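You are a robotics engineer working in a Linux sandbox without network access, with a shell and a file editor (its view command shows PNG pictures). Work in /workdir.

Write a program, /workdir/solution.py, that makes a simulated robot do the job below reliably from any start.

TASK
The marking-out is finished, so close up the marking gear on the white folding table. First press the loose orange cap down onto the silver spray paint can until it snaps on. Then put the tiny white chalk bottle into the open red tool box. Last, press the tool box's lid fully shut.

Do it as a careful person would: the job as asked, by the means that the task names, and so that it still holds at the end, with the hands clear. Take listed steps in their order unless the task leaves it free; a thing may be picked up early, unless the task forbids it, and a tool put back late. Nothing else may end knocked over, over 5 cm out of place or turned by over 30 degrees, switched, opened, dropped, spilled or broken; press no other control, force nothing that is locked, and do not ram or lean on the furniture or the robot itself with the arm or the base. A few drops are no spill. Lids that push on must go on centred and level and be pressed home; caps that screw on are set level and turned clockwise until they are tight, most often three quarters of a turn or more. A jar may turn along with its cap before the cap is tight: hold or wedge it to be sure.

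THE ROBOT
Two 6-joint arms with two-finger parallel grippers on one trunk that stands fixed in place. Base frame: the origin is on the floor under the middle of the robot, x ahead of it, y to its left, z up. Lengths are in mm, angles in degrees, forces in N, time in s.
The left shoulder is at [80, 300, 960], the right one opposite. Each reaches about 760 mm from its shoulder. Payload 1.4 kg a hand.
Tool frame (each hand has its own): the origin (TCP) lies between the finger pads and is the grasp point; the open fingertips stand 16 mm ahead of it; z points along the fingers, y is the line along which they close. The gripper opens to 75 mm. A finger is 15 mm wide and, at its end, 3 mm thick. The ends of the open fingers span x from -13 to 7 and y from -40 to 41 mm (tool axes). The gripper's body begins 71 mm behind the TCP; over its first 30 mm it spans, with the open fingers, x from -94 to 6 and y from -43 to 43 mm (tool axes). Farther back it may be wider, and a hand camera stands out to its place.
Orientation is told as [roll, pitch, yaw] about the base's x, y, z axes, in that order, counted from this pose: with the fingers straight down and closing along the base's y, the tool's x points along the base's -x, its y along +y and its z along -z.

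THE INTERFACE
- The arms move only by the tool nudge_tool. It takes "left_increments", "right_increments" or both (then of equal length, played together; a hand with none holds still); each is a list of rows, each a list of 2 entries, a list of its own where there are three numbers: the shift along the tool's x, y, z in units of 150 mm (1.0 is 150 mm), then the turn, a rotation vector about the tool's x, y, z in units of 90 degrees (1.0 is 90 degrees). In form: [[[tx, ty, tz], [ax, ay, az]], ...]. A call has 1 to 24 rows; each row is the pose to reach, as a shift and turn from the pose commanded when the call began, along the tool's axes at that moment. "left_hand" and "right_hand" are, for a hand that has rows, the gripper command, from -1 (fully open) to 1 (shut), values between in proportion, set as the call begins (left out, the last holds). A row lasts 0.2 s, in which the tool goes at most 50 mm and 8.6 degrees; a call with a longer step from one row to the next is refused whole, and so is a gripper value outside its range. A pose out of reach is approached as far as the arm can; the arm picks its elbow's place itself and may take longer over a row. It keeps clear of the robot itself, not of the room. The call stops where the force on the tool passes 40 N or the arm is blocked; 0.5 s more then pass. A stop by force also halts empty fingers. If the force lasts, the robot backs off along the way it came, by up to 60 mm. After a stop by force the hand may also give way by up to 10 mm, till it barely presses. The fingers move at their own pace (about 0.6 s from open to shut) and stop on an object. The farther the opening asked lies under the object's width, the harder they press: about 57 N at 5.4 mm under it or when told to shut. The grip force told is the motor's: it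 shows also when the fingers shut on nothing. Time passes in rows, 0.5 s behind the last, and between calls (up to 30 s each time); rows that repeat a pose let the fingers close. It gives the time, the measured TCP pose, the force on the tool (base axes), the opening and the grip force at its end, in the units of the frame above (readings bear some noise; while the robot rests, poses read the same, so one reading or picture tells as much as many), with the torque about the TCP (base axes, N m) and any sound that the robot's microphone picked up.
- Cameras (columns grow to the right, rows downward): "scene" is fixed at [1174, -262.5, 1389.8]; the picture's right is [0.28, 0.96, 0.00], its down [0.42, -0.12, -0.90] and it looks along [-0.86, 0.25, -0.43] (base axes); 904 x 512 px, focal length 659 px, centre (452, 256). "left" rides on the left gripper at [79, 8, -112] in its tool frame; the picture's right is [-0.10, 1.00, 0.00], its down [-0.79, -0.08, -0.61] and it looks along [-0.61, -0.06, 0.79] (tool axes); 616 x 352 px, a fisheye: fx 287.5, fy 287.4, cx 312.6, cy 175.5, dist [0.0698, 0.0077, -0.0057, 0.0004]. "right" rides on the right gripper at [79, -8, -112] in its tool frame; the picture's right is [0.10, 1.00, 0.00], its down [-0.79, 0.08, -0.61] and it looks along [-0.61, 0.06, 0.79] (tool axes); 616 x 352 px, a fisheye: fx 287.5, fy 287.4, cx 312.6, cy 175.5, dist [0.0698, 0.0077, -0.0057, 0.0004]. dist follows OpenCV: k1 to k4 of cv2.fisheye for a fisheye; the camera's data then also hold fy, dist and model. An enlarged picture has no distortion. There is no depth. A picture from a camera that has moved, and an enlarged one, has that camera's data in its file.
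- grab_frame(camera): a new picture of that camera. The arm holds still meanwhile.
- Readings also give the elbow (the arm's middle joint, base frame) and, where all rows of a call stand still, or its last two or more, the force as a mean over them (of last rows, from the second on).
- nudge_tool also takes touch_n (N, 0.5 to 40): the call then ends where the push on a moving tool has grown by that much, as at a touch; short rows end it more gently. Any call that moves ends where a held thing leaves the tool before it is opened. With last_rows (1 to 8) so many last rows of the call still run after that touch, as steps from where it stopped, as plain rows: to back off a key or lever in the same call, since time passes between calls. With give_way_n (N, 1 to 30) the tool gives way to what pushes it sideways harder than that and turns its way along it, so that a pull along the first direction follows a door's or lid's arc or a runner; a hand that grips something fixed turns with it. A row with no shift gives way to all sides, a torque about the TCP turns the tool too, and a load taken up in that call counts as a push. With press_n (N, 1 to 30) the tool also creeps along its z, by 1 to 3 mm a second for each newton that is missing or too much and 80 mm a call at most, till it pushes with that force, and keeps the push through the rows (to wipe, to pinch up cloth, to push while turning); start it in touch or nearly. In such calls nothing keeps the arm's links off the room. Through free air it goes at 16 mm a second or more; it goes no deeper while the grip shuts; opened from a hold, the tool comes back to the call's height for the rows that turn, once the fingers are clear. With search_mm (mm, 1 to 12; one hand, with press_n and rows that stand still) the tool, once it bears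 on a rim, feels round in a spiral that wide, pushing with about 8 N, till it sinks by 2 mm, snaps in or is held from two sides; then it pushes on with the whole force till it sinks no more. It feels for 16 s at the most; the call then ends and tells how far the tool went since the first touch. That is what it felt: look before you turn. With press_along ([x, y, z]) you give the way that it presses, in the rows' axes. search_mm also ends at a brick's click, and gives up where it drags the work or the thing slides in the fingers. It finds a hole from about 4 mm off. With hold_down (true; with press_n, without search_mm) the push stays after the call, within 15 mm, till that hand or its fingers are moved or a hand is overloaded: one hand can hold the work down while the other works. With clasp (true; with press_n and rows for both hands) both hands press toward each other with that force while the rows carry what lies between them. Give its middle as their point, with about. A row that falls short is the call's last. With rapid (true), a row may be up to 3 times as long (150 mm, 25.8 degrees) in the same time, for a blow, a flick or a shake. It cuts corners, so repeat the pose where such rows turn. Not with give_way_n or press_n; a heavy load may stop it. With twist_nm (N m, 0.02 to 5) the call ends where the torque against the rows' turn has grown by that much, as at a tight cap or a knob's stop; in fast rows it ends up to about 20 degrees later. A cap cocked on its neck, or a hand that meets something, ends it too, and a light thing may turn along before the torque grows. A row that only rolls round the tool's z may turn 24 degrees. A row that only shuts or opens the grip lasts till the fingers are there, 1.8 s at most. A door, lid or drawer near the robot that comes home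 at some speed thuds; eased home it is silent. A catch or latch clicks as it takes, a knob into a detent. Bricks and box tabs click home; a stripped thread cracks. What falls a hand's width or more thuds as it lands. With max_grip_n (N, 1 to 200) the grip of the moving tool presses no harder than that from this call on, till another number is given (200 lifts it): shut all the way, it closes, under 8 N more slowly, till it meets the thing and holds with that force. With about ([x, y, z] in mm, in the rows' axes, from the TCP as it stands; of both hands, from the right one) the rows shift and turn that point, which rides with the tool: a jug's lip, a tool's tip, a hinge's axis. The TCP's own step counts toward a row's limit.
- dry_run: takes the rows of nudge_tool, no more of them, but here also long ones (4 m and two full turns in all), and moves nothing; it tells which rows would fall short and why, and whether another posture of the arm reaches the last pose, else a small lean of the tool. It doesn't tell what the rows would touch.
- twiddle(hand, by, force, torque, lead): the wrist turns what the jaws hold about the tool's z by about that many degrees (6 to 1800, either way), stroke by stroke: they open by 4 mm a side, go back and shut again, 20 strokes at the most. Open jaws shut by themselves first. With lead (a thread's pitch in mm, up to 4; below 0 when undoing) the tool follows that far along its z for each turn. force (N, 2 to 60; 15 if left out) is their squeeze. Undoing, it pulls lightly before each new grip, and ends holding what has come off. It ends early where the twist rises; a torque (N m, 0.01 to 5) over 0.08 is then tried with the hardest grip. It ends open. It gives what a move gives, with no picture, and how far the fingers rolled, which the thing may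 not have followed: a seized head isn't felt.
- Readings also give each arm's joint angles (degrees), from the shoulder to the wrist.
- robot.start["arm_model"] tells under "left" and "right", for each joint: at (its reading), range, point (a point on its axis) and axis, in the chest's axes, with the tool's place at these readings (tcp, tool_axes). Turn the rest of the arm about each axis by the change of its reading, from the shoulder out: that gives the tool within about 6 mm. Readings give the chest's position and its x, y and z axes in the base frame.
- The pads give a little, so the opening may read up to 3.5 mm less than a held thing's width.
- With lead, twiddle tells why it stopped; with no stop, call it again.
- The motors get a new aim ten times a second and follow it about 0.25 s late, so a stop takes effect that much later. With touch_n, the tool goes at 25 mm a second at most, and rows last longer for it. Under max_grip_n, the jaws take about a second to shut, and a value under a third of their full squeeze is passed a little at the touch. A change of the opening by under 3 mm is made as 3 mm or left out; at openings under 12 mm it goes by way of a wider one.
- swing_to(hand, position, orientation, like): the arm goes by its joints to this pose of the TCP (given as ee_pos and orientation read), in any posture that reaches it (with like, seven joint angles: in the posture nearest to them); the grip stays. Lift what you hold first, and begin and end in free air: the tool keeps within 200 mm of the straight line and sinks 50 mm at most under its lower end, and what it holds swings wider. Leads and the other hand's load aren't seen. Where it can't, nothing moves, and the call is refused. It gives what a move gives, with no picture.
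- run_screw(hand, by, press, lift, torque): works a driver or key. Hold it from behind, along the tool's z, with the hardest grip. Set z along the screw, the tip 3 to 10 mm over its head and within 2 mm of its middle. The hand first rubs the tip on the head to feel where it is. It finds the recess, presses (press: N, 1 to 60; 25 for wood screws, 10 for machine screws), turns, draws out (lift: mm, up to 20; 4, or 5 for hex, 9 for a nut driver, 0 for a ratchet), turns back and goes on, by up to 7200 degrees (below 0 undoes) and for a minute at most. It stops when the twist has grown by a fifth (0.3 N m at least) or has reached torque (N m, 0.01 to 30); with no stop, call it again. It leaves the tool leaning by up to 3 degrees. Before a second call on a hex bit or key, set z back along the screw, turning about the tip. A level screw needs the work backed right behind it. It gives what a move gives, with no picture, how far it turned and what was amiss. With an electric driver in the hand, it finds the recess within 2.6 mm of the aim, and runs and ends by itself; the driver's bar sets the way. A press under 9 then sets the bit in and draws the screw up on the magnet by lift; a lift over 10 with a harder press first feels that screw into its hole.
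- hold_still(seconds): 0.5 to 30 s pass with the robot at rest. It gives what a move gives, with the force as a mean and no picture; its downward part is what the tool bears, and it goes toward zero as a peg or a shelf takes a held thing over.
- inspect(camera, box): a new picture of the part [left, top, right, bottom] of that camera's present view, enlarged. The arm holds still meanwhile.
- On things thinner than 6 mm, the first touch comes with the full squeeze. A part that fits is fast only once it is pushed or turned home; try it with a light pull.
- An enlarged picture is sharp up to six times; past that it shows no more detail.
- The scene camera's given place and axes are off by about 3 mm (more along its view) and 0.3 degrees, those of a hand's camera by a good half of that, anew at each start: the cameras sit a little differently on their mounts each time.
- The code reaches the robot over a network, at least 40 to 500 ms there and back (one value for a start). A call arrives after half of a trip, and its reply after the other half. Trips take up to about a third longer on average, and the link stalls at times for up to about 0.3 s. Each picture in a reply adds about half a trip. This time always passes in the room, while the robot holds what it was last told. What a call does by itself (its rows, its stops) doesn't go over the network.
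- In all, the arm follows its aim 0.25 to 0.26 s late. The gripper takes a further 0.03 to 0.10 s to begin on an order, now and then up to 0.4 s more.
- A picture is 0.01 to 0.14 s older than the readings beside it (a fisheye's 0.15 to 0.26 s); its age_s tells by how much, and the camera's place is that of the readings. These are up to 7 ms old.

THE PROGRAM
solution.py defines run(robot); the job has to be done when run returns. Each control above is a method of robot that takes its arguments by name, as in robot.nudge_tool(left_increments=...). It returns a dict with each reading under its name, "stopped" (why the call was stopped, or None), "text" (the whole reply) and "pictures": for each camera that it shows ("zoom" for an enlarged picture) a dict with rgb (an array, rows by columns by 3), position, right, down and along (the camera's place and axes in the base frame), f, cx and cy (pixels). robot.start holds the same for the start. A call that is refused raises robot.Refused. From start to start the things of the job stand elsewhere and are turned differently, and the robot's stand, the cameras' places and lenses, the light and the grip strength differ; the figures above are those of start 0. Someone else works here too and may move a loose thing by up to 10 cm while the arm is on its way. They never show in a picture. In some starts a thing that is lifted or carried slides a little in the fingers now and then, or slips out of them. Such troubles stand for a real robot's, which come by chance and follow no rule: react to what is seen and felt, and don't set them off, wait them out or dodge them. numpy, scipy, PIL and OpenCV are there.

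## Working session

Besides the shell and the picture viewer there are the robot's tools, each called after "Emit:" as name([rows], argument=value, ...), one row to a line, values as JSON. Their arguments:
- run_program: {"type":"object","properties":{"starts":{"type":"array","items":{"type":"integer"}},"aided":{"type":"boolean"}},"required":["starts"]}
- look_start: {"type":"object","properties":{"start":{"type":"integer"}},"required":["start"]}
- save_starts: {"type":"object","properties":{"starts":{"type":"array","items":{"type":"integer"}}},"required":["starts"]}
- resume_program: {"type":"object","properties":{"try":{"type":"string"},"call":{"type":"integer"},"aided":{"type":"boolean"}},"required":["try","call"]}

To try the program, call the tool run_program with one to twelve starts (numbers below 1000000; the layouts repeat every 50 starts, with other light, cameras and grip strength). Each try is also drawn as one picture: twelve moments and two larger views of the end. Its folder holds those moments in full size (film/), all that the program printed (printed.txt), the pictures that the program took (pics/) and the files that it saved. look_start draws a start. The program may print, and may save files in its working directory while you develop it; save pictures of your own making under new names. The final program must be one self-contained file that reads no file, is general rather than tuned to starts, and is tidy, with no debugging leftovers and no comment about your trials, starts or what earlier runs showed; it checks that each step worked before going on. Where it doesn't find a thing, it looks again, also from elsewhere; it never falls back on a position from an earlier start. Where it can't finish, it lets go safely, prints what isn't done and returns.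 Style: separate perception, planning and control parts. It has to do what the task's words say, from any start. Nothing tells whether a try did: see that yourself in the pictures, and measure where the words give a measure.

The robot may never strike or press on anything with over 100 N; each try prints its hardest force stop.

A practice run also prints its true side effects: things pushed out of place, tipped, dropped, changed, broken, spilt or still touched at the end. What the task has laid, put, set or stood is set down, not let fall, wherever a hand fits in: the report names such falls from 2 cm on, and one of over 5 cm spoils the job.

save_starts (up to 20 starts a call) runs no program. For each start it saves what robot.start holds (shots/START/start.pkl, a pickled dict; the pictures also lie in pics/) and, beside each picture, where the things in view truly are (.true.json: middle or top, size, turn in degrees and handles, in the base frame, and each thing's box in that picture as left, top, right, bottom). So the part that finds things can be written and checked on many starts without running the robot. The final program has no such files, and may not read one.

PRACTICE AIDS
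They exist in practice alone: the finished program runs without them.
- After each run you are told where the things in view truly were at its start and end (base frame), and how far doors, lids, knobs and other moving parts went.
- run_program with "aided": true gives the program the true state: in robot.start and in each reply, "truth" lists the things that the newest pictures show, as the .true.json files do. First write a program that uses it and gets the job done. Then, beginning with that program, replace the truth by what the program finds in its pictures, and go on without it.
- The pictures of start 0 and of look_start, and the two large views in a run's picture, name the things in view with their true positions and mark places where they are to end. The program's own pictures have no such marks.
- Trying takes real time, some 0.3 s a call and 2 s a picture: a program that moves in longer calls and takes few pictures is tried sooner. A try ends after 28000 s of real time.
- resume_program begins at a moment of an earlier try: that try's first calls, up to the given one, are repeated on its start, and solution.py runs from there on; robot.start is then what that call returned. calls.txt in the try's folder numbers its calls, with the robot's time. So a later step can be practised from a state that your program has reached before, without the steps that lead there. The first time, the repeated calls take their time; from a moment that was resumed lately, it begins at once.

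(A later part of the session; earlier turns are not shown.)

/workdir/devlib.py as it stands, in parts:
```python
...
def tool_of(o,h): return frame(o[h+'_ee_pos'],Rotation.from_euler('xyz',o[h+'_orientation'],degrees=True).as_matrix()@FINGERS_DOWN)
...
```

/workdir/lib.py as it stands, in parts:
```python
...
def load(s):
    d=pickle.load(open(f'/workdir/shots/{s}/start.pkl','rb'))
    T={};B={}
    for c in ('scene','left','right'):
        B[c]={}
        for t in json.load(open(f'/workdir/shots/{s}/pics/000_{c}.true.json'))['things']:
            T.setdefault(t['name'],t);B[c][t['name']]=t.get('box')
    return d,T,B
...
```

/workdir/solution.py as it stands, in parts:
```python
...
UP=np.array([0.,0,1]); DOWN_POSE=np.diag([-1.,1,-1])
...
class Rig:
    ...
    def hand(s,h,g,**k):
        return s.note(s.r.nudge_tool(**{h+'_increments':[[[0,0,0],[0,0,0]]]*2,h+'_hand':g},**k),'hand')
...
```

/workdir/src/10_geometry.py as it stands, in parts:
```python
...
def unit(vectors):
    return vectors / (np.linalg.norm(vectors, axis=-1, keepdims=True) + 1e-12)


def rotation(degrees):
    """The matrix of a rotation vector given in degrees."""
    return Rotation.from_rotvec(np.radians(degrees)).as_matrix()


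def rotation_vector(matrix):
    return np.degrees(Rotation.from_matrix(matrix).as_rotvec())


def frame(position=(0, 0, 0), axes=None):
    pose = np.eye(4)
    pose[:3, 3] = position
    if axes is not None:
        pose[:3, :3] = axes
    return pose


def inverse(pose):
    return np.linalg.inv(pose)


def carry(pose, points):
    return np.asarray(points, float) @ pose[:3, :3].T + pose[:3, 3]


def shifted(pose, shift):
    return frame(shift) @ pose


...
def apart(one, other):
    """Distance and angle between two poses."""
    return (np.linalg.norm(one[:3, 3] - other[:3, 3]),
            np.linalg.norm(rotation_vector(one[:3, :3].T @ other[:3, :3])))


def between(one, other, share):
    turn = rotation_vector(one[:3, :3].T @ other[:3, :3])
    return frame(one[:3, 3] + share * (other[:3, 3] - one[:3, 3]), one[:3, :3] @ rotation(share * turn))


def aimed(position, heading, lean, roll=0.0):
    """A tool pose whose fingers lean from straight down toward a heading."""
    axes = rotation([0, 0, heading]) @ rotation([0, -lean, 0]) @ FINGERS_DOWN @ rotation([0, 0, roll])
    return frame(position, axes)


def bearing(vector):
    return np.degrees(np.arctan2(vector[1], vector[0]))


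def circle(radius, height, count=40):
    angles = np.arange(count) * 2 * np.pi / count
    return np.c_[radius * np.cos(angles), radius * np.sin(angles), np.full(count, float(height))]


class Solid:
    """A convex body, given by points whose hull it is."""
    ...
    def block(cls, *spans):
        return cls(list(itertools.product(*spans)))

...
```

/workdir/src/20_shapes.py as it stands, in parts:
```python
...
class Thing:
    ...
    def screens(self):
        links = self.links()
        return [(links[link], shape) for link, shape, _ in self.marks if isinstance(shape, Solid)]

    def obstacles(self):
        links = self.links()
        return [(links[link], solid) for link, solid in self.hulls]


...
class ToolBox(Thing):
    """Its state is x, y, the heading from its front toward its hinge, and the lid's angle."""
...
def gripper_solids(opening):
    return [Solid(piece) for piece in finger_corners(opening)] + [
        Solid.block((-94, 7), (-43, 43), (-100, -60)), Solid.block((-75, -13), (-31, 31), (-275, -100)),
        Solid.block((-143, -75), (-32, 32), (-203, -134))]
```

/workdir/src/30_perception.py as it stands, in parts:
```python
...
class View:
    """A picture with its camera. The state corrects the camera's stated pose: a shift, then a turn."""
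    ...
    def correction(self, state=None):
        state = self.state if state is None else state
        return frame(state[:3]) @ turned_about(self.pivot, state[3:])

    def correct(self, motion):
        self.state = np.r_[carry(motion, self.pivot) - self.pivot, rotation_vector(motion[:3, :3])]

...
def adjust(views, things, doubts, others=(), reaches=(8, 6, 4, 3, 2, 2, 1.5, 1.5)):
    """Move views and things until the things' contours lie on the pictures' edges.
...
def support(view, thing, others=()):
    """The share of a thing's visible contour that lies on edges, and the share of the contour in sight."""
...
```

```bash
cd /workdir && cat > src/40_planning.py <<'E'
# =============================================================================================
# Planning
# =============================================================================================

TRAVEL_GAP = 22.0
CLUTTER_HEIGHT = 280.0
TABLE = Solid.block((100, 1500), (-1500, 1500), (TABLE_Z - 300, TABLE_Z))
TRUNK = [Solid.block((-60, 150), (-450, 450), (790, 849)), Solid.block((-75, -20), (-28, 28), (849, 1700))]


class Arm:
    """Kinematics of one arm, for many postures at once."""

    def __init__(self, model, chest):
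        self.moving = [i for i, axis in enumerate(model["axis"]) if np.any(axis)]
        self.home = np.array(model["at"])[self.moving]
        self.points = carry(chest, np.array(model["point"])[self.moving])
        self.axes = unit(np.array(model["axis"])[self.moving] @ chest[:3, :3].T)
        self.tool = chest @ frame(model["tcp"], Rotation.from_matrix(np.array(model["tool_axes"]).T).as_matrix())
        self.limits = np.array(model["range"])[self.moving] + [4, -4]
        self.limits[2, 0] = 24  # the elbow stays short of its stretched-out singularity
        self.limits[4] += [10, -10]

    def motions(self, postures):
        """How each link has moved from the home posture: an array of postures by links by 4 x 4."""
        postures = np.atleast_2d(postures)
        motion, motions = np.eye(4), []
        for joint, (point, axis) in enumerate(zip(self.points, self.axes)):
            step = np.tile(np.eye(4), (len(postures), 1, 1))
            step[:, :3, :3] = rotation(np.outer(postures[:, joint] - self.home[joint], axis))
            step[:, :3, 3] = point - step[:, :3, :3] @ point
            motion = motion @ step
            motions.append(motion)
        return np.stack(motions, axis=1)

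    def poses(self, postures):
        return self.motions(postures)[:, -1] @ self.tool

    def solve(self, poses, seed=None):
        """Postures for tool poses, and which of the poses they reach."""
        poses = np.reshape(poses, (-1, 4, 4))
        postures = np.tile([0, 10, 100, 40, 90, 0.0] if seed is None else seed, (len(poses), 1))
        if seed is None:
            turn = bearing((poses[:, :3, 3] - self.points[0]).T) - bearing(self.points[3] - self.points[0])
            postures[:, 0] = self.home[0] + turn * self.axes[0, 2]
        for _ in range(25):
            motions = self.motions(postures)
            now = motions[:, -1] @ self.tool
            miss = np.c_[poses[:, :3, 3] - now[:, :3, 3],
                         3 * rotation_vector(poses[:, :3, :3] @ now[:, :3, :3].transpose(0, 2, 1))]
            if np.abs(miss).max() < 0.05:
                break
            axes = np.einsum("njab,jb->nja", motions[..., :3, :3], self.axes)
            points = np.einsum("njab,jb->nja", motions[..., :3, :3], self.points) + motions[..., :3, 3]
            rates = np.concatenate([np.radians(np.cross(axes, now[:, None, :3, 3] - points)), 3 * axes], axis=2)
            step = np.linalg.solve(rates @ rates.transpose(0, 2, 1) + 0.02 * np.eye(6), rates @ miss[..., None])[..., 0]
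            step *= np.minimum(1, 25 / (np.abs(step).max(axis=1, keepdims=True) + 1e-9))
            postures = np.clip(postures + step, *self.limits.T)
        return postures, np.abs(miss).max(axis=1) < 0.5

    def slack(self, postures):
        """Degrees left before the nearest joint limit."""
        return np.minimum(postures - self.limits[:, 0], self.limits[:, 1] - postures).min(axis=-1)

    def limbs(self):
        """Balls (x, y, z, radius) that fill the links before the hand, at the home posture, by link."""
        shoulder, elbow, wrist = self.points[1:4]
        knee = elbow + 58 * unit(np.cross(wrist - elbow, self.axes[2])) + 14 * unit(wrist - elbow)
        return {1: np.c_[np.linspace(shoulder, elbow, 7)[2:], np.full(5, 44.0)],
                2: np.c_[np.linspace(knee, wrist, 10), [46, 40, 37, 35, 35, 35, 35, 36, 40, 44]]}


def hand_balls(opening):
    """Balls (x, y, z, radius) that fill the hand, in the tool frame."""
    balls = []
    for side in (-1, 1):
        for z, rear, radius in ((13, -6, 2.5), (6, -11, 3), (-2, -18, 4), (-11, -27, 5.5), (-22, -36, 7),
                                (-35, -48, 9), (-49, -62, 11), (-61, -84, 12)):
            balls += [(x, side * (opening / 2 + radius), z, radius)
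                      for x in np.linspace(rear, 7 - radius, 2 + int(-rear / (radius + 5)))]
    balls += [(x, y, -80, 20) for x in (-76, -44, -12) for y in (-27, 0, 27)]
    balls += [(-44, 0, z, 32) for z in (-115, -140, -165, -190, -212)]
    balls += [(-84, 0, -104, 15), (-95, 0, -168, 36), (-116, 0, -168, 36), (-110, 0, -185, 25)]
    balls += [(x, 0, -113, 9) for x in (-5, 10, 25, 40, 55)] + [(82, y, -115, 18) for y in (-8, 8)]
    return np.array(balls, float)


def load_balls(thing, grasp):
    """Balls round the skin of a held thing, in the tool frame."""
    radius = 8.0
    rings = [circle(thing.radius - radius, z, 12) for z in np.linspace(radius, thing.height - radius, 4)]
    return np.c_[carry(grasp, np.vstack(rings)), np.full(48, radius)]


def clutter(box):
    """Places beside and behind the box that the cameras have not checked: the arms keep out of them."""
    x, y = box.state[:2]
    height = (TABLE_Z, TABLE_Z + CLUTTER_HEIGHT)
    return [Solid.block((x - 280, 1500), (-1500, y - BOX_HALF_WIDTH - 85), height),
            Solid.block((x - 50, 1500), (y + BOX_HALF_WIDTH + 170, 1500), height),
            Solid.block((x + BOX_HALF_DEPTH + 30, 1500), (-1500, 1500), (TABLE_Z, TABLE_Z + BOX_HEIGHT))]


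class Space:
    """The room that one arm, with its load, has among placed solids and the other arm's balls."""

    def __init__(self, arm, error, hand, solids, balls=None):
        self.arm, self.error, self.others = arm, error, balls
        self.parts = {**arm.limbs(), 5: np.c_[carry(arm.tool @ error, hand[:, :3]), hand[:, 3]]}
        self.radii = np.concatenate([part[:, 3] for part in self.parts.values()])
        self.planes = [(solid.planes @ inverse(pose)).astype(np.float32) for pose, solid in solids]
        self.random = np.random.default_rng(0)

    def poses(self, postures):
        return self.arm.poses(postures) @ self.error

    def solve(self, poses, seed=None):
        return self.arm.solve(np.asarray(poses) @ inverse(self.error), seed)

    def centres(self, postures):
        motions = self.arm.motions(postures)
        return np.concatenate([part[:, :3] @ motions[:, link, :3, :3].transpose(0, 2, 1) + motions[:, link, None, :3, 3]
                               for link, part in self.parts.items()], axis=1)

    def gaps(self, postures):
        """For each posture the least distance to anything."""
        centres = self.centres(postures)
        flat = np.ascontiguousarray(centres.reshape(-1, 3).T, np.float32)
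        nearest = np.full(flat.shape[1], 200.0, np.float32)
        for planes in self.planes:
            nearest = np.minimum(nearest, (planes[:, :3] @ flat + planes[:, 3:]).max(axis=0))
        if self.others is not None:
            places = self.others[:, :3].astype(np.float32)
            squares = (places ** 2).sum(axis=1)[:, None] - 2 * places @ flat + (flat ** 2).sum(axis=0)
            nearest = np.minimum(nearest, (np.sqrt(np.abs(squares)) - self.others[:, 3:] - 15).min(axis=0))
        return (nearest.reshape(len(centres), -1) - self.radii).min(axis=1)

    def line(self, one, other, spacing=8.0):
        """Postures from one to the other, so close together that no ball moves farther than the spacing."""
        centres = self.centres(np.linspace(one, other, 4))
        length = np.linalg.norm(np.diff(centres, axis=0), axis=2).max(axis=1).sum()
        return np.linspace(one, other, 2 + int(length / spacing))

    def route(self, start, goal, gap=TRAVEL_GAP, rounds=400):
        """Corner postures of a free way, or None. Near a tight start or goal less room is asked for."""
        ends = self.centres([start, goal])
        end_gaps = self.gaps([start, goal]) - 1.5

        def free_part(one, other):
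            postures = self.line(one, other)
            away = np.linalg.norm(self.centres(postures)[:, None, ::4] - ends[:, ::4], axis=3).mean(axis=2)
            blocked = self.gaps(postures) < np.minimum((end_gaps + 0.15 * away).min(axis=1), gap)
            return postures[:blocked.argmax()] if blocked.any() else postures

        def joins(one, other):
            part = free_part(one, other)
            return len(part) > 0 and np.allclose(part[-1], other)

        def grow(tree, target):
            way = min(tree, key=lambda w: np.linalg.norm((w[-1] - target) * [2, 2, 1.5, 1, 0.7, 0.5]))
            part = free_part(way[-1], target)
            if len(part) < 3:
                return None
            tree.append(way + [part[-1]])
            return tree[-1]

        if joins(start, goal):
            return [start, goal]
        trees = [[start]], [[goal]]
        for attempt in range(rounds):
            near, far = trees[attempt % 2], trees[1 - attempt % 2]
            pose = self.poses(near[self.random.integers(len(near))][-1])[0]
            size = self.random.choice([0.3, 1.0])
            pose = frame(pose[:3, 3] + size * self.random.normal([-10, 0, 70], 70),
                         rotation(size * self.random.normal(0, 15, 3)) @ pose[:3, :3])
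            out = grow(near, self.solve(pose, start + (goal - start) * (attempt % 2))[0][0])
            back = out and grow(far, out[-1])
            if back and np.allclose(back[-1], out[-1]):
                way = out + back[-2::-1]
                return self.straightened(way[::-1] if attempt % 2 else way, joins)
        return None

    @staticmethod
    def straightened(way, joins):
        """Drop the corners that are not needed and pull the others in."""
        for share in (1, 0.5, 1, 0.3):
            i = 1
            while i < len(way) - 1:
                inner = way[i] + share * ((way[i - 1] + way[i + 1]) / 2 - way[i])
                if joins(way[i - 1], inner) and joins(inner, way[i + 1]):
                    way[i:i + 1] = [] if share == 1 else [inner]
                    i -= share == 1
                i += 1
        return way


E
cat > src/50_control.py <<'E'
# =============================================================================================
# Control
# =============================================================================================

class Trouble(Exception):
    """A step did not go as planned."""


class Link:
    """The robot, with its latest readings."""

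    def __init__(self, robot):
        self.robot, self.readings = robot, robot.start

    def call(self, name, **arguments):
        try:
            reply = getattr(self.robot, name)(**arguments)
        except self.robot.Refused as refusal:
            raise Trouble(f"{name} was refused: {refusal}") from None
        if "left_ee_pos" in reply:
            self.readings = reply
        return reply


class Hand:
    """One arm. Its poses are true ones: the readings corrected by what its camera has shown."""

    STILL = [[0, 0, 0], [0, 0, 0]]
    MOST_ROWS = 24

    def __init__(self, link, side):
        start = link.robot.start
        self.link, self.side = link, side
        self.arm = Arm(start["arm_model"][side], frame(start["chest position"], np.array(start["chest axes"]).T))
        self.error = np.eye(4)
        self.load = None
        self.grasp = None

    def reading(self, name):
        return self.link.readings[f"{self.side}_{name}"]

    @property
    def stated_pose(self):
        return frame(self.reading("ee_pos"),
                     Rotation.from_euler("xyz", self.reading("orientation"), degrees=True).as_matrix() @ FINGERS_DOWN)

    @property
    def pose(self):
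        return self.stated_pose @ self.error

    @property
    def posture(self):
        return np.array(self.reading("joint angles"))[self.arm.moving]

    @property
    def opening(self):
        return self.reading("grip_width")

    @property
    def force(self):
        return np.array(self.reading("ft_force"))

    def nudge(self, rows, **options):
        return self.link.call("nudge_tool", **{f"{self.side}_increments": rows}, **options)

    def follow(self, poses, step=30.0, **options):
        """Move through poses at step mm a row. Returns why the arm stopped early, or None."""
        way = [self.pose, *poses]
        spans = np.array([apart(one, other) for one, other in zip(way, way[1:])])
        ends = np.r_[0, np.cumsum(np.maximum(spans[:, 0] / step, spans[:, 1] / min(7.0, step / 3)) + 1e-6)]
        count = int(np.ceil(ends[-1]))
        places = np.interp(np.arange(1, count + 1) * ends[-1] / count, ends, np.arange(len(way))) - 1e-9
        targets = [between(way[int(p)], way[int(p) + 1], p % 1) @ inverse(self.error) for p in places]
        base = self.stated_pose
        for first in range(0, count, self.MOST_ROWS):
            batch = targets[first:first + self.MOST_ROWS]
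            steps = inverse(base) @ np.array(batch)
            rows = [[(s[:3, 3] / 150).tolist(), (rotation_vector(s[:3, :3]) / 90).tolist()] for s in steps]
            stopped = self.nudge(rows, **options)["stopped"]
            if stopped:
                return stopped
            base = batch[-1]
        return None

    def settle(self, target, within=1.0, tries=4):
        """Work off what the soft joints leave between the hand and its target."""
        for _ in range(tries):
            distance, angle = apart(self.pose, target)
            if distance < within and angle < within or self.follow([target], 15.0):
                return

    def press(self, direction, force, rows=6, **options):
        along = self.stated_pose[:3, :3].T @ direction
        return self.nudge([self.STILL] * rows, press_n=force, press_along=along.tolist(), **options)

    def set_opening(self, opening, force=200):
        command = float(np.clip(1 - 2 * opening / FULL_OPENING, -1, 1))
        return self.nudge([self.STILL], max_grip_n=force, **{f"{self.side}_hand": command})

    def balls(self, opening=None):
        balls = hand_balls(self.opening if opening is None else opening)
        return balls if self.load is None else np.vstack([balls, load_balls(self.load, self.grasp)])


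E
cat > dev/dbg.py <<'E'

import pickle as _pickle
np.set_printoptions(precision=1,suppress=True,linewidth=170)
LOG=[];TRUTH={}
_call=Link.call
def _logged(self,name,**a):
    r=_call(self,name,**a)
    for t in r.get('truth',[]) or []: TRUTH[t['name']]=t
    LOG.append((name,{k:(v if 'increments' not in k else [len(v),v[-1]]) for k,v in a.items()},dict(r)))
    return r
Link.call=_logged
def say(h,tag=''):
    o=h.link.readings;s=h.side;extra=[l for l in o['text'].split('\n') if not l.startswith(('left_','right_','chest','clock','left joints','right joints'))]
    print(f"[{len(LOG)}]",tag,o['clock'],h.pose[:3,3],'F',o[s+'_ft_force'],'w',o[s+'_grip_width'],o[s+'_finger_force'],*extra)
def truth_of(*names):
    return [(n.split()[-1],TRUTH[n].get('centre'),TRUTH[n].get('tilt',TRUTH[n].get('now'))) for n in names if n in TRUTH]
def true_things():
    out={}
    for n,C in (('marking paint cap',Cap),('marking paint can',Can),('chalk bottle',Bottle)):
        if n in TRUTH: out[C.name]=C(*TRUTH[n]['centre'][:2])
    t=TRUTH['tool box'];out['tool box']=ToolBox(*t['centre'][:2],t['yaw']+90);out['tool box'].state[3]=TRUTH['tool box lid']['now']
    return out
_run=run
def run(robot):
    for t in robot.start.get('truth',[]): TRUTH[t['name']]=t
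    try: _run(robot)
    finally: _pickle.dump((dict(robot.start),LOG),open('log.pkl','wb'))
E
cat > dev/e2.py <<'E'
CAP,CAN,LID,BOT='marking paint cap','marking paint can','tool box lid','chalk bottle'
class W:
    def __init__(s,robot):
        s.link=Link(robot);s.hands={k:Hand(s.link,k) for k in('left','right')};s.T=true_things()
    def space(s,h,skip=(),opening=None):
        o=[x for x in s.hands.values() if x is not h][0]
        sp=Space(o.arm,o.error,o.balls(),[]);b=np.c_[sp.centres(o.posture)[0],sp.radii];b=b[b[:,3]>=9]
        sol=[(np.eye(4),x) for x in [TABLE,*TRUNK,*clutter(s.T['tool box'])]]+[x for t in s.T.values() if t not in skip and t is not h.load for x in t.obstacles()]
        return Space(h.arm,h.error,h.balls(opening),sol,b)
    def travel(s,h,pose,skip=()):
        import time;t0=time.time()
        sp=s.space(h,skip);q,ok=sp.solve(pose);assert ok[0],q
        way=sp.route(h.posture,q[0]);print('route',len(way),sp.gaps([h.posture,q[0]]),round(time.time()-t0,2),q[0])
        for b in way[1:]:
            st=h.follow(sp.poses(sp.line(h.posture,b,20))[1:]);assert not st,st
        h.settle(pose,2,1)
    def view(s,h):
        p=s.link.call('grab_frame',camera=h.side)['pictures'][h.side];tool=h.stated_pose
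        v=View(p,[(tool,x) for x in gripper_solids(h.opening)],tool[:3,3]);v.correct(h.pose@inverse(tool));return v
    def fix(s,h,wide=False):
        v=s.view(h);th=[t for t in s.T.values() if t is not h.load]
        if h.load: h.load.put(h.pose@h.grasp);v.own_screens+=[(inverse(v.correction())@p,x) for p,x in h.load.screens()]
        sd=adjust([v],th,{v:[5,5,5,3,3,3] if wide else [3,3,3,1.5,1.5,1.5]},reaches=(25,20,15,12,8,6,4,3,2,2,1.5,1.5) if wide else (8,6,4,3,2,2,1.5,1.5))
        h.error=inverse(h.stated_pose)@v.correction()@h.stated_pose
        print('  err',h.error[:3,3],rotation_vector(h.error[:3,:3]),'sd',sd,[round(support(v,t,th)[0],2) for t in th])
        if h.load:
            v.own_screens=v.own_screens[:-1];h.load.put(h.pose@h.grasp)
            sd=adjust([v],[h.load],{h.load:[4,4,4,4,4]});h.grasp=inverse(h.pose)@h.load.pose
            print('  load',h.load.state,'centre',carry(h.load.pose,[0,0,28.5]),sd,support(v,h.load),truth_of(CAP,CAN))
        return v
def run(robot):
    w=W(robot);L,R=w.hands['left'],w.hands['right'];cap,can=w.T['cap'],w.T['can']
    w.travel(R,aimed([280,-230,1030],20,20));w.travel(L,aimed([290,200,1010],-30,10));w.fix(L,True)
    g=aimed(cap.foot+[0,0,38],-65,25)
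    for back in (70,35):
        p=g@frame([0,0,-back])
        if back==70:w.travel(L,p)
        else:L.follow([p],10)
        say(L,'pre');w.fix(L);L.settle(p);say(L,'settled');w.fix(L)
    print(L.follow([g],5,touch_n=12));say(L,'down');w.fix(L);L.settle(g);say(L,'at')
    L.set_opening(0,25);say(L,'shut');L.load=cap;L.grasp=inverse(L.pose)@cap.pose
    L.follow([shifted(L.pose,[0,0,40])],10);say(L,'lift');w.fix(L)
    def over(z): 
        hd=bearing(can.foot-L.arm.points[0]);return aimed(can.foot+[0,0,z],hd,25)
    def target(z):
        ref=over(0);cur=ref@L.grasp;sw=np.cross(cur[:3,2],UP);Rr=rotation(unit(sw)*np.degrees(np.arcsin(np.linalg.norm(sw))))@ref[:3,:3]
        return frame(can.foot+[0,0,z]-Rr@L.grasp[:3,3],Rr)
    w.travel(L,target(225));w.fix(L);L.settle(target(215));w.fix(L);L.settle(target(212));w.fix(L)
    for z in (190,178):
        L.follow([target(z)],5,touch_n=10);say(L,z);w.fix(L);L.settle(target(z),.8);say(L,z);w.fix(L)
    L.follow([target(160)],3,touch_n=8);say(L,'touch');w.fix(L)
    for f in (5,10,15,20,28):
        L.press(-UP,f);say(L,f'press {f}');w.fix(L)
    L.set_opening(75);say(L,'open');L.load=None
    L.follow([L.pose@frame([0,0,-70])],10);say(L,'back');w.view(L);print(TRUTH[CAP],TRUTH[CAN])
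E
cat src/[1-5]*.py dev/e2.py dev/dbg.py > solution.py
```

```text
(no output)
```

Emit:
run_program(starts=[3], aided=true)

```text
start 3: the program ran to its end; ended at 61 s after 68 calls; force stops 1, the hardest at 40 N; side effects: none; picture: runs/006_start3/film.png
truly, at the start (base frame, mm): marking paint can middle [379.0, 79.0, 842.0], turned -87.0 degrees; chalk bottle middle [295.0, -49.0, 777.0], turned 165.0 degrees; tool box middle [530.0, -40.0, 801.0], turned -90.0 degrees; tool box lid middle [705.0, -40.0, 957.0], turned to 105.0 degrees (shut 0.0, open 105.0); delivery note middle [420.0, 340.0, 740.0], its own corners [[346.0, 181.0, 740.0], [552.0, 225.0, 740.0], [494.0, 499.0, 740.0], [288.0, 455.0, 740.0]], 100% lying open; travel mug lid middle [600.0, 465.0, 938.0], turned 0.0 degrees; travel mug middle [600.0, 465.0, 833.0], turned 0.0 degrees; marking paint cap middle [260.0, 100.0, 768.0], turned 0.0 degrees; white screw carton middle [472.0, -515.0, 875.0], turned -4.0 degrees; anchor box middle [810.0, 220.0, 777.0], turned -12.0 degrees; folding plan table middle [578.0, 667.0, 370.0], turned 0.0 degrees; orange carton back flap middle [744.0, -490.0, 918.0], turned to 118.0 degrees (shut 0.0, open 200.0)
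truly, at the end (base frame, mm): marking paint can middle [380.0, 79.0, 842.0], turned -87.0 degrees; chalk bottle middle [295.0, -49.0, 777.0], turned 165.0 degrees; tool box middle [543.0, -39.0, 801.0], turned -93.0 degrees; tool box lid middle [717.0, -48.0, 957.0], turned to 105.0 degrees (shut 0.0, open 105.0); marking paint cap middle [380.0, 79.0, 933.0], turned 30.0 degrees; delivery note middle [420.0, 340.0, 740.0], its own corners [[346.0, 181.0, 740.0], [552.0, 225.0, 740.0], [494.0, 499.0, 740.0], [288.0, 455.0, 740.0]], 100% lying open; white screw carton middle [472.0, -515.0, 875.0], turned -4.0 degrees
truly, parts that move: tool box lid turns from 0 (shut) to 105 (open) degrees: 105 at the start, 105 to 105 on the way, 105 at the end; orange carton back flap turns from 0 (shut) to 200 (open) degrees: 118 at the start, 118 to 118 on the way, 118 at the end
35.0], 0), ('can', [379.0, 79.0, 843.0], 0)]
[56] press 5 49.5 [381.6  80.3 944. ] F [1.8, -1.4, 7.0] w 66.9 24.5
  err [ 3.5  2.1 -2.7] [ 0.  -0.  -2.1] sd [0.3 0.3 0.5 0.1 0.1 0.1] [0.58, 0.73, 0.67]
  load [379.9  78.6 906.6  -0.4  -0.6] centre [379.6  78.8 935.1] [0.3 0.3 0.3 0.5 0.6] (0.866522895024052, 0.8577405857740585) [('cap', [380.0, 78.0, 935.0], 0), ('can', [379.0, 79.0, 843.0], 0)]
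[58] press 10 51.6 [387.8  75.8 944.5] F [2.7, -1.3, 9.7] w 66.9 24.8
  err [ 4.4  0.4 -1.9] [-0.3 -0.2 -2.4] sd [0.2 0.2 0.2 0.1 0.1 0.1] [0.45, 0.72, 0.72]
  load [383.9  73.8 906.1   0.7   0.8] centre [384.3  73.4 934.6] [0.3 0.3 0.3 0.4 0.5] (0.8309786539860294, 0.8410041841004184) [('cap', [386.0, 74.0, 936.0], 2), ('can', [383.0, 77.0, 844.0], 2)]
[60] press 15 53.8 [399.3  66.  943.3] F [0.7, -0.3, 11.6] w 66.9 24.8
  err [ 3.6  1.5 -2.9] [-0.1 -0.4 -2.2] sd [0.2 0.2 0.3 0.1 0.1 0.1] [0.21, 0.91, 0.75]
  load [395.8  66.9 907.7   3.    4.4] centre [398.   65.4 936.1] [0.3 0.3 0.2 0.4 0.4] (0.7518323193636364, 0.8493723849372385) [('cap', [399.0, 65.0, 937.0], 7), ('can', [389.0, 72.0, 846.0], 7)]
[62] press 20 55.8 [407.7  60.8 942. ] F [-1.9, -0.4, 15.0] w 66.9 24.8 heard: snap
  err [ 1.9  1.2 -9.5] [-0.   1.  -2.4] sd [0.2 0.2 0.3 0.1 0.1 0.1] [0.37, 0.22, 0.73]
  load [399.   63.7 912.7   5.4   8. ] centre [403.   61.  940.8] [0.3 0.3 0.2 0.3 0.3] (0.8529162722913359, 0.8512396694214877) [('cap', [407.0, 59.0, 936.0], 10), ('can', [394.0, 68.0, 847.0], 10)]
[64] press 28 57.8 [425.1  47.7 942.2] F [-0.6, -0.9, 17.6] w 66.6 25.2
  err [  2.1   1.7 -12.7] [ 0.2  0.5 -3.5] sd [0.4 0.3 0.3 0.1 0.1 0.1] [0.13, 0.0, 0.6]
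  load [412.6  52.9 911.7   8.9  15.2] centre [420.   48.5 938.8] [0.3 0.3 0.2 0.4 0.5] (0.7367013721827395, 0.8807339449541285) [('cap', [428.0, 44.0, 934.0], 18), ('can', [406.0, 60.0, 848.0], 18)]
[66] open 59.0 [411.   57.9 914.6] F [-1.1, 0.1, 0.4] w 74.9 0.0 stops so far: 1, the hardest at 40 N stopped in row 1 (left hand): the force on the tool passed its limit at 40 N (the readings are from after the stop); the commanded pose is now the measured one
[67] back 61.2 [374.7  84.5 964.8] F [2.2, -1.5, -0.4] w 74.9 0.0 stops so far: 1, the hardest at 40 N
{'name': 'marking paint cap', 'centre': [380.0, 79.0, 933.0], 'size': [68.0, 66.0, 57.0], 'yaw': 30.0, 'tilt': 0, 'foot_top_z': [905.0, 962.0]} {'name': 'marking paint can', 'centre': [380.0, 79.0, 842.0], 'size': [66.0, 66.0, 205.0], 'yaw': -87.0, 'tilt': 0, 'foot_top_z': [740.0, 945.0]}
```

```bash
cd /workdir && sed -e 's/sd \[[^]]*\]//' runs/006_start3/printed.txt | cut -c1-230 | head -58
```

```text
route 2 [17.1 38.9] 0.02 [ 17.5 -16.6 107.1  69.6  89.1  -2.4]
route 2 [-13.3 104.3] 0.01 [ 23.8  -3.9 100.6  73.3  88.9  -6.1]
  err [ 2.4  2.5 -3.3] [-0.  -0.  -2.4]  [0.95, 0.71, 0.77, 0.6]
route 2 [105.1  29.3] 0.01 [ 41.2  -5.7 144.7  17.9  80.1 -24.2]
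[7] pre 8.7 [245.  128.3 840.2] F [0.1, 0.2, -0.4] w 74.9 0.0
  err [ 5.8  3.7 -2.1] [ 0.5  0.5 -2.6]  [0.92, 0.42, 0.71, 0.63]
[12] settled 12.1 [247.6 126.3 842.5] F [2.0, -1.4, -1.3] w 74.9 0.1
  err [ 5.6  3.1 -1.8] [ 0.8  0.4 -2.6]  [0.92, 0.39, 0.73, 0.61]
[14] pre 13.9 [256.7 110.5 813.8] F [0.5, 0.3, 2.5] w 74.9 0.0
  err [ 5.3  3.7 -3. ] [ 0.3  0.5 -2.4]  [0.92, 0.4, 0.61, 0.66]
[17] settled 15.7 [254.7 113.2 809.6] F [0.5, 0.0, 0.8] w 74.9 0.0
  err [ 5.7  3.3 -2.3] [ 0.1  0.6 -2.5]  [0.92, 0.35, 0.57, 0.66]
None
[19] down 18.0 [256.5 102.9 779.1] F [-0.9, 1.5, 2.6] w 74.9 0.0
  err [ 5.9  3.2 -2.5] [-0.9  1.  -2.1]  [0.93, 0.67, 0.35, 0.66]
[24] at 21.6 [260.2  99.7 777.3] F [1.2, -0.9, 0.0] w 74.9 0.1
[25] shut 23.0 [260.1 100.  777.2] F [-0.3, -1.7, 0.3] w 66.9 25.0
[26] lift 24.6 [257.8 102.6 814.3] F [0.0, 0.1, -2.4] w 66.9 24.5
  err [ 4.2  2.2 -4. ] [ 0.1  1.2 -2.5]  [0.66, 0.84, 0.63]
  load [254.5 101.1 779.3  -0.    0.9] centre [255.  101.1 807.8] [0.2 0.4 0.2 0.6 0.4] (0.9573908921772565, 0.8340248962655602) [('cap', [255.0, 101.0, 805.0], 1), ('can', [379.0, 79.0, 842.0], 0)]
route 3 [11.8 22.3] 0.17 [34.8 12.6 87.  54.7 89.6 -2.1]
  err [ 2.9  1.1 -2.5] [ 0.2  0.3 -2.3]  [0.63, 0.67, 0.7]
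  load [378.9  76.5 965.4   0.2   0. ] centre [378.9  76.4 993.9] [0.3 0.3 0.3 0.5 0.6] (0.8149479583144539, 0.8625) [('cap', [379.0, 76.0, 993.0], 1), ('can', [379.0, 79.0, 842.0], 0)]
  err [ 3.1  2.3 -2.3] [-0.1  0.3 -2.4]  [0.68, 0.68, 0.72]
  load [379.7  80.9 951.9   0.6   0.3] centre [379.9  80.6 980.4] [0.3 0.3 0.3 0.5 0.6] (0.7898995164096857, 0.8630705394190872) [('cap', [380.0, 81.0, 979.0], 0), ('can', [379.0, 79.0, 842.0], 0)]
  err [ 2.   2.2 -2.8] [-0.1  0.1 -2.5]  [0.67, 0.71, 0.73]
  load [379.7  79.  953.6  -0.   -0.3] centre [379.5  79.  982.1] [0.3 0.3 0.3 0.5 0.6] (0.796529376132709, 0.8577405857740585) [('cap', [379.0, 79.0, 980.0], 1), ('can', [379.0, 79.0, 842.0], 0)]
[41] 190 37.8 [380.4  81.  970.1] F [1.6, -0.7, 2.3] w 66.9 25.1
  err [ 3.   1.7 -2.5] [-0.1  0.2 -2.3]  [0.81, 0.63, 0.73]
  load [377.5  79.6 932.3  -0.2  -0.1] centre [377.4  79.7 960.8] [0.3 0.3 0.3 0.5 0.7] (0.7761529301233285, 0.8577405857740585) [('cap', [377.0, 80.0, 959.0], 0), ('can', [379.0, 79.0, 842.0], 0)]
[45] 190 40.4 [380.6  80.3 966.7] F [-0.4, 0.3, 1.5] w 66.9 24.6
  err [ 2.9  1.6 -2.8] [-0.1  0.2 -2.2]  [0.79, 0.64, 0.71]
  load [378.3  78.8 929.8  -0.2  -0.1] centre [378.3  78.9 958.3] [0.3 0.3 0.3 0.5 0.7] (0.7798682865265713, 0.8410041841004184) [('cap', [378.0, 79.0, 957.0], 0), ('can', [379.0, 79.0, 842.0], 0)]
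[47] 178 41.9 [380.5  81.  955. ] F [0.9, -0.3, 2.8] w 66.9 24.6
  err [ 2.6  1.3 -3.3] [-0.   0.3 -2.1]  [0.75, 0.72, 0.66]
  load [378.2  79.9 918.    0.1   0.1] centre [378.2  79.8 946.5] [0.3 0.3 0.3 0.5 0.6] (0.8874378678389397, 0.8506224066390041) [('cap', [378.0, 79.0, 945.0], 0), ('can', [379.0, 79.0, 842.0], 0)]
[52] 178 45.3 [380.8  80.2 954.8] F [-3.0, 2.5, -1.4] w 66.9 24.5
  err [ 2.5  1.9 -3.1] [-0.2  0.2 -2.2]  [0.75, 0.7, 0.66]
  load [379.   79.2 917.4  -0.   -0.1] centre [378.9  79.2 945.9] [0.3 0.3 0.3 0.5 0.6] (0.8781681088324782, 0.8713692946058091) [('cap', [379.0, 79.0, 944.0], 0), ('can', [379.0, 79.0, 842.0], 0)]
[54] touch 47.5 [382.3  79.9 944.9] F [1.7, -2.0, 5.0] w 66.9 24.9
  err [ 3.7  2.1 -2.8] [-0.   0.  -2.1]  [0.64, 0.72, 0.66]
  load [379.6  78.9 906.9  -0.4  -0.6] centre [379.3  79.1 935.4] [0.3 0.3 0.2 0.5 0.6] (0.8862251557224925, 0.8625) [('cap', [380.0, 78.0, 935.0], 0), ('can', [379.0, 79.0, 843.0], 0)]
[56] press 5 49.5 [381.6  80.3 944. ] F [1.8, -1.4, 7.0] w 66.9 24.5
  err [ 3.5  2.1 -2.7] [ 0.  -0.  -2.1]  [0.58, 0.73, 0.67]
  load [379.9  78.6 906.6  -0.4  -0.6] centre [379.6  78.8 935.1] [0.3 0.3 0.3 0.5 0.6] (0.866522895024052, 0.8577405857740585) [('cap', [380.0, 78.0, 935.0], 0), ('can', [379.0, 79.0, 843.0], 0)]
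[58] press 10 51.6 [387.8  75.8 944.5] F [2.7, -1.3, 9.7] w 66.9 24.8
  err [ 4.4  0.4 -1.9] [-0.3 -0.2 -2.4]  [0.45, 0.72, 0.72]
  load [383.9  73.8 906.1   0.7   0.8] centre [384.3  73.4 934.6] [0.3 0.3 0.3 0.4 0.5] (0.8309786539860294, 0.8410041841004184) [('cap', [386.0, 74.0, 936.0], 2), ('can', [383.0, 77.0, 844.0], 2)]
[60] press 15 53.8 [399.3  66.  943.3] F [0.7, -0.3, 11.6] w 66.9 24.8
  err [ 3.6  1.5 -2.9] [-0.1 -0.4 -2.2]  [0.21, 0.91, 0.75]
  load [395.8  66.9 907.7   3.    4.4] centre [398.   65.4 936.1] [0.3 0.3 0.2 0.4 0.4] (0.7518323193636364, 0.8493723849372385) [('cap', [399.0, 65.0, 937.0], 7), ('can', [389.0, 72.0, 846.0], 7)]
[62] press 20 55.8 [407.7  60.8 942. ] F [-1.9, -0.4, 15.0] w 66.9 24.8 heard: snap
  err [ 1.9  1.2 -9.5] [-0.   1.  -2.4]  [0.37, 0.22, 0.73]
  load [399.   63.7 912.7   5.4   8. ] centre [403.   61.  940.8] [0.3 0.3 0.2 0.3 0.3] (0.8529162722913359, 0.8512396694214877) [('cap', [407.0, 59.0, 936.0], 10), ('can', [394.0, 68.0, 847.0], 10)]
[64] press 28 57.8 [425.1  47.7 942.2] F [-0.6, -0.9, 17.6] w 66.6 25.2
  err [  2.1   1.7 -12.7] [ 0.2  0.5 -3.5]  [0.13, 0.0, 0.6]
  load [412.6  52.9 911.7   8.9  15.2] centre [420.   48.5 938.8] [0.3 0.3 0.2 0.4 0.5] (0.7367013721827395, 0.8807339449541285) [('cap', [428.0, 44.0, 934.0], 18), ('can', [406.0, 60.0, 848.0], 18)]
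[66] open 59.0 [411.   57.9 914.6] F [-1.1, 0.1, 0.4] w 74.9 0.0 stops so far: 1, the hardest at 40 N stopped in row 1 (left hand): the force on the tool passed its limit at 40 N (the readings are from after the stop); the command
```

View /workdir/runs/006_start3/film.png

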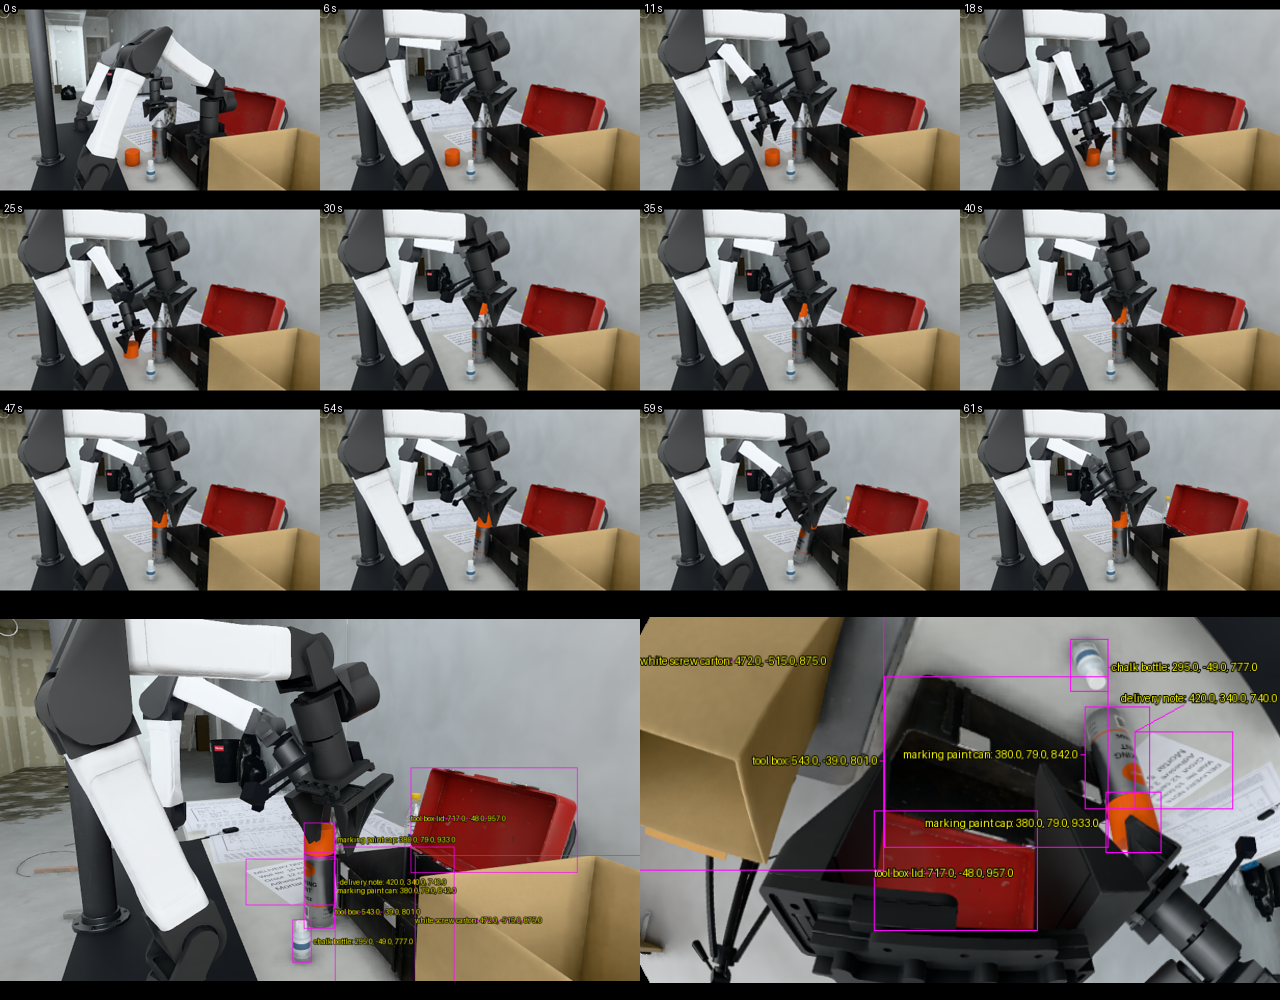

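```bash
cd /workdir && python3 - <<'E'
from devlib import *
np.set_printoptions(precision=2)
st,LOG=pickle.load(open('runs/006_start3/log.pkl','rb'))
arm=Arm(st['arm_model']['left'],frame([0,0,960]))
def jac(q):
    m=arm.motions(q)[0];now=m[-1]@arm.tool
    ax=np.einsum('jab,jb->ja',m[:,:3,:3],arm.axes);p=np.einsum('jab,jb->ja',m[:,:3,:3],arm.points)+m[:,:3,3]
    return np.c_[np.cross(ax,now[:3,3]-p)/1000,ax]
for i,(n,a,r) in enumerate(LOG):
    if 48<=i+1<=67 and n=='nudge_tool':
        q=np.array(r['left_joint angles'])[arm.moving];tau=jac(q)@np.r_[r['left_ft_force'],r['left_ft_torque']]
        print(i+1,q,'tau',tau,r['left_ee_pos'],r['left_orientation'], np.round(apart(arm.poses(q)[0],tool_of(r,'left')),1))
print(LOG[61][2]['text'][-420:]);print([k for k in LOG[61][2]])
E
```

```text
49 [34.6 12.8 97.4 44.1 89.4 -2. ] tau [-0.1  -0.28 -0.07  0.11  0.05  0.02] [383.8, 76.7, 952.9] [0.4, -25.6, -36.8] [0.9 0.1]
50 [34.6 12.8 97.4 44.2 89.4 -2. ] tau [ 0.2  -0.06  0.61  0.59 -0.1   0.04] [383.6, 76.5, 952.9] [0.3, -25.6, -36.8] [0.6 0.1]
51 [34.6 12.8 97.4 44.2 89.4 -2. ] tau [ 0.44  0.01  0.87  0.75 -0.15  0.04] [383.5, 76.5, 952.9] [0.3, -25.6, -36.8] [0.6 0.1]
52 [34.6 12.8 97.4 44.3 89.4 -2. ] tau [-0.16  0.42  1.34  0.88  0.09 -0.  ] [383.0, 76.9, 952.9] [0.3, -25.4, -36.8] [0.6 0.1]
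54 [34.6 13.2 99.2 42.  89.4 -2. ] tau [ 0.24 -1.86 -2.21 -0.87 -0.08  0.04] [384.0, 76.2, 943.2] [0.3, -25.6, -36.8] [0.3 0.1]
56 [34.7 13.  99.6 41.5 89.4 -1.9] tau [ 0.08 -2.5  -2.67 -0.84 -0.02 -0.03] [384.0, 75.9, 943.1] [0.4, -25.9, -36.8] [0.5 0.1]
58 [ 34.6  12.6 100.6  38.6  89.4  -1.9] tau [-0.19 -3.54 -3.74 -1.21  0.11 -0.04] [390.1, 71.5, 943.8] [0.4, -28.2, -36.9] [0.4 0.2]
60 [ 34.6  12.3 102.4  32.6  89.4  -1.9] tau [-0.11 -4.44 -3.98 -1.07  0.08  0.01] [402.8, 62.9, 944.1] [0.6, -32.7, -36.9] [0.2 0.1]
62 [ 34.6  11.7 105.3  26.6  89.2  -1.9] tau [ 0.58 -5.89 -4.74 -1.13 -0.16  0.02] [410.5, 56.8, 941.8] [0.6, -36.5, -37.0] [0.7 0.1]
64 [ 34.7  12.2 109.8  13.7  89.2  -1.8] tau [ 0.39 -7.45 -6.47 -2.25 -0.07  0.06] [430.9, 42.0, 936.7] [1.0, -44.3, -37.3] [0.3 0.1]
66 [ 34.8  14.5 111.4  15.4  89.3  -1.8] tau [ 0.19 -0.13  0.15  0.15 -0.07  0.07] [417.7, 50.9, 906.0] [0.7, -38.7, -37.0] [0.6 0.1]
67 [ 34.6   3.  112.   28.   89.2  -1.9] tau [-0.06  0.05 -0.66 -0.63  0.02  0.05] [381.2, 77.6, 955.9] [0.6, -37.0, -36.9] [0.3 0.1]
[-0.7, -0.3, 0.0]
right_mean force: [-0.13, -0.07, -0.43]
right_ft_torque: [-0.01, 0.0, 0.0]
right_grip_width: 74.9
right_finger_force: 0.1
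right_joint angles: [17.6, -17.0, 0.0, 107.6, 69.5, 89.0, -2.6]
right_elbow: [5.0, -316.9, 1212.2]
left joints allow a turn about the tool's z of: [120.0, -120.0]
chest position: [-0.2, 0.0, 959.9]
chest axes: [[1.0, 0.0, 0.0003], [0.0, 1.0, 0.0], [-0.0003, 0.0, 1.0]]
heard: snap
['stopped', 'text', 'clock', 'left_ee_pos', 'left_orientation', 'left_ft_force', 'left_mean force', 'left_ft_torque', 'left_grip_width', 'left_finger_force', 'left_joint angles', 'left_elbow', 'right_ee_pos', 'right_orientation', 'right_ft_force', 'right_mean force', 'right_ft_torque', 'right_grip_width', 'right_finger_force', 'right_joint angles', 'right_elbow', "left joints allow a turn about the tool's z of", 'chest position', 'chest axes', 'heard', 'truth', 'pictures']
```

```bash
cd /workdir && python3 - <<'E'
s=open('dev/e2.py').read()
open('dev/w.py','w').write(s[:s.index('def run(robot)')])
E
cat > dev/e3.py <<'E'
def run(robot):
    w=W(robot);L=w.hands['left'];arm=L.arm
    cmd=[L.stated_pose];D=[]
    def to(p,n=None,**k):
        d,a=apart(cmd[0],p);n=n or int(max(d/20,a/5))+1
        st=[inverse(cmd[0])@between(cmd[0],p,(i+1)/n) for i in range(n)]
        r=L.nudge([[(s[:3,3]/150).tolist(),(rotation_vector(s[:3,:3])/90).tolist()] for s in st],**k)
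        cmd[0]=p if not r['stopped'] else L.stated_pose
        D.append((arm.solve(cmd[0],L.posture)[0][0],L.posture,r['left_ft_force'],r['left_ft_torque'],r['stopped']))
        return r
    to(aimed([390,290,900],0,25),left_hand=1)
    q0=L.posture
    for j in range(6):
        for d in (.5,1,1.5,2,3,4,3,2,1,0,-1,-2,0):
            q=q0.copy();q[j]+=d*(1 if j>2 else .6);to(arm.poses(q)[0])
    to(aimed([390,290,780],0,25))
    for z in (760,755,750,745,740,735,730,725,720,730,740,750,760,780):
        to(aimed([390,290,z],0,25));say(L,z)
    r=to(aimed([390,290,730],0,25),12,touch_n=6);say(L,'touch')
    to(aimed([390,290,780],0,25));say(L,'up')
    r=L.link.call('dry_run',left_increments=[[[0,0,0],[0,0,0]],[[0,0,3],[0,0,0]]]);print(r['text'][:600],list(r))
    _pickle.dump(D,open('D.pkl','wb'))
E
cat src/[1-5]*.py dev/w.py dev/e3.py dev/dbg.py > solution.py
```

```text
(no output)
```

Emit:
run_program(starts=[3], aided=true)

```text
start 3: the program ran to its end; ended at 80 s after 97 calls; force stops 0; side effects: none; picture: runs/007_start3/film.png
truly, at the start (base frame, mm): marking paint can middle [379.0, 79.0, 842.0], turned -87.0 degrees; chalk bottle middle [295.0, -49.0, 777.0], turned 165.0 degrees; tool box middle [530.0, -40.0, 801.0], turned -90.0 degrees; tool box lid middle [705.0, -40.0, 957.0], turned to 105.0 degrees (shut 0.0, open 105.0); delivery note middle [420.0, 340.0, 740.0], its own corners [[346.0, 181.0, 740.0], [552.0, 225.0, 740.0], [494.0, 499.0, 740.0], [288.0, 455.0, 740.0]], 100% lying open; travel mug lid middle [600.0, 465.0, 938.0], turned 0.0 degrees; travel mug middle [600.0, 465.0, 833.0], turned 0.0 degrees; marking paint cap middle [260.0, 100.0, 768.0], turned 0.0 degrees; white screw carton middle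 [472.0, -515.0, 875.0], turned -4.0 degrees; anchor box middle [810.0, 220.0, 777.0], turned -12.0 degrees; folding plan table middle [578.0, 667.0, 370.0], turned 0.0 degrees; orange carton back flap middle [744.0, -490.0, 918.0], turned to 118.0 degrees (shut 0.0, open 200.0)
truly, at the end (base frame, mm): marking paint can middle [379.0, 79.0, 842.0], turned -87.0 degrees; chalk bottle middle [295.0, -49.0, 777.0], turned 165.0 degrees; tool box middle [530.0, -40.0, 801.0], turned -90.0 degrees; tool box lid middle [705.0, -40.0, 957.0], turned to 105.0 degrees (shut 0.0, open 105.0); delivery note middle [442.0, 334.0, 740.0], its own corners [[339.0, 192.0, 740.0], [549.0, 196.0, 740.0], [544.0, 476.0, 740.0], [334.0, 472.0, 740.0]], 100% lying open; marking paint cap middle [260.0, 100.0, 768.0], turned 0.0 degrees; travel mug middle [600.0, 465.0, 833.0], turned 0.0 degrees; white screw carton middle [472.0, -515.0, 875.0], turned -4.0 degrees; travel mug lid middle [600.0, 465.0, 938.0], turned 0.0 degrees; folding plan table middle [578.0, 667.0, 370.0], turned 0.0 degrees; anchor box middle [810.0, 220.0, 777.0], turned -12.0 degrees; orange carton back flap middle [744.0, -490.0, 918.0], turned to 118.0 degrees (shut 0.0, open 200.0)
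truly, parts that move: tool box lid turns from 0 (shut) to 105 (open) degrees: 105 at the start, 105 to 105 on the way, 105 at the end; orange carton back flap turns from 0 (shut) to 200 (open) degrees: 118 at the start, 118 to 118 on the way, 118 at the end
[81] 760 65.8 [392.  290.8 763.1] F [2.7, 0.6, 1.4] w 0.0 38.8
[82] 755 66.6 [392.1 290.7 757.9] F [-0.9, 0.9, 3.2] w 0.0 39.3
[83] 750 67.4 [394.2 290.4 756.8] F [0.4, 0.5, 3.0] w 0.0 39.0
[84] 745 68.2 [399.4 291.1 756.4] F [-2.8, 0.3, 9.0] w 0.0 38.6
[85] 740 69.0 [405.7 291.4 755.8] F [-3.9, -0.5, 10.9] w 0.0 38.5
[86] 735 70.0 [412.6 291.  755.6] F [-2.0, -0.7, 12.0] w 0.0 38.8
[87] 730 70.7 [419.8 290.4 755. ] F [-4.5, -0.8, 13.9] w 0.0 38.5
[88] 725 71.5 [426.5 289.5 754.4] F [-6.8, 0.8, 17.8] w 0.0 38.9
[89] 720 72.3 [434.3 290.1 754.3] F [-5.6, 0.8, 17.0] w 0.0 37.8
[90] 730 73.1 [434.  289.3 755. ] F [2.3, 0.3, 6.1] w 0.0 38.7
[91] 740 74.0 [426.3 289.5 755.9] F [2.5, 0.6, 2.0] w 0.0 38.9
[92] 750 74.8 [411.6 289.5 756.8] F [4.7, 0.1, 1.1] w 0.0 38.6
[93] 760 75.6 [391.5 290.5 757.2] F [4.2, -0.8, -0.2] w 0.0 38.7
[94] 780 76.6 [384.7 290.3 776.1] F [-1.2, 0.6, -5.8] w 0.0 38.5
[95] touch 78.9 [394.2 290.5 757.2] F [0.7, 0.1, -0.5] w 0.0 38.9 stopped in row 9 (left hand): the force on the tool changed by as much as was asked; the commanded pose now lies on the row's line, as far along as the tool got
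[96] up 79.8 [384.7 291.3 774. ] F [2.6, -0.7, -4.4] w 0.0 38.9
left hand would fall short: row 2 (row 2: joint 2 at its end (1 is at the shoulder); short by 59.0 mm and 0.0 degrees; no clear posture reaches the last pose from here) ['stopped', 'text', 'left hand would fall short', 'truth', 'pictures']
```

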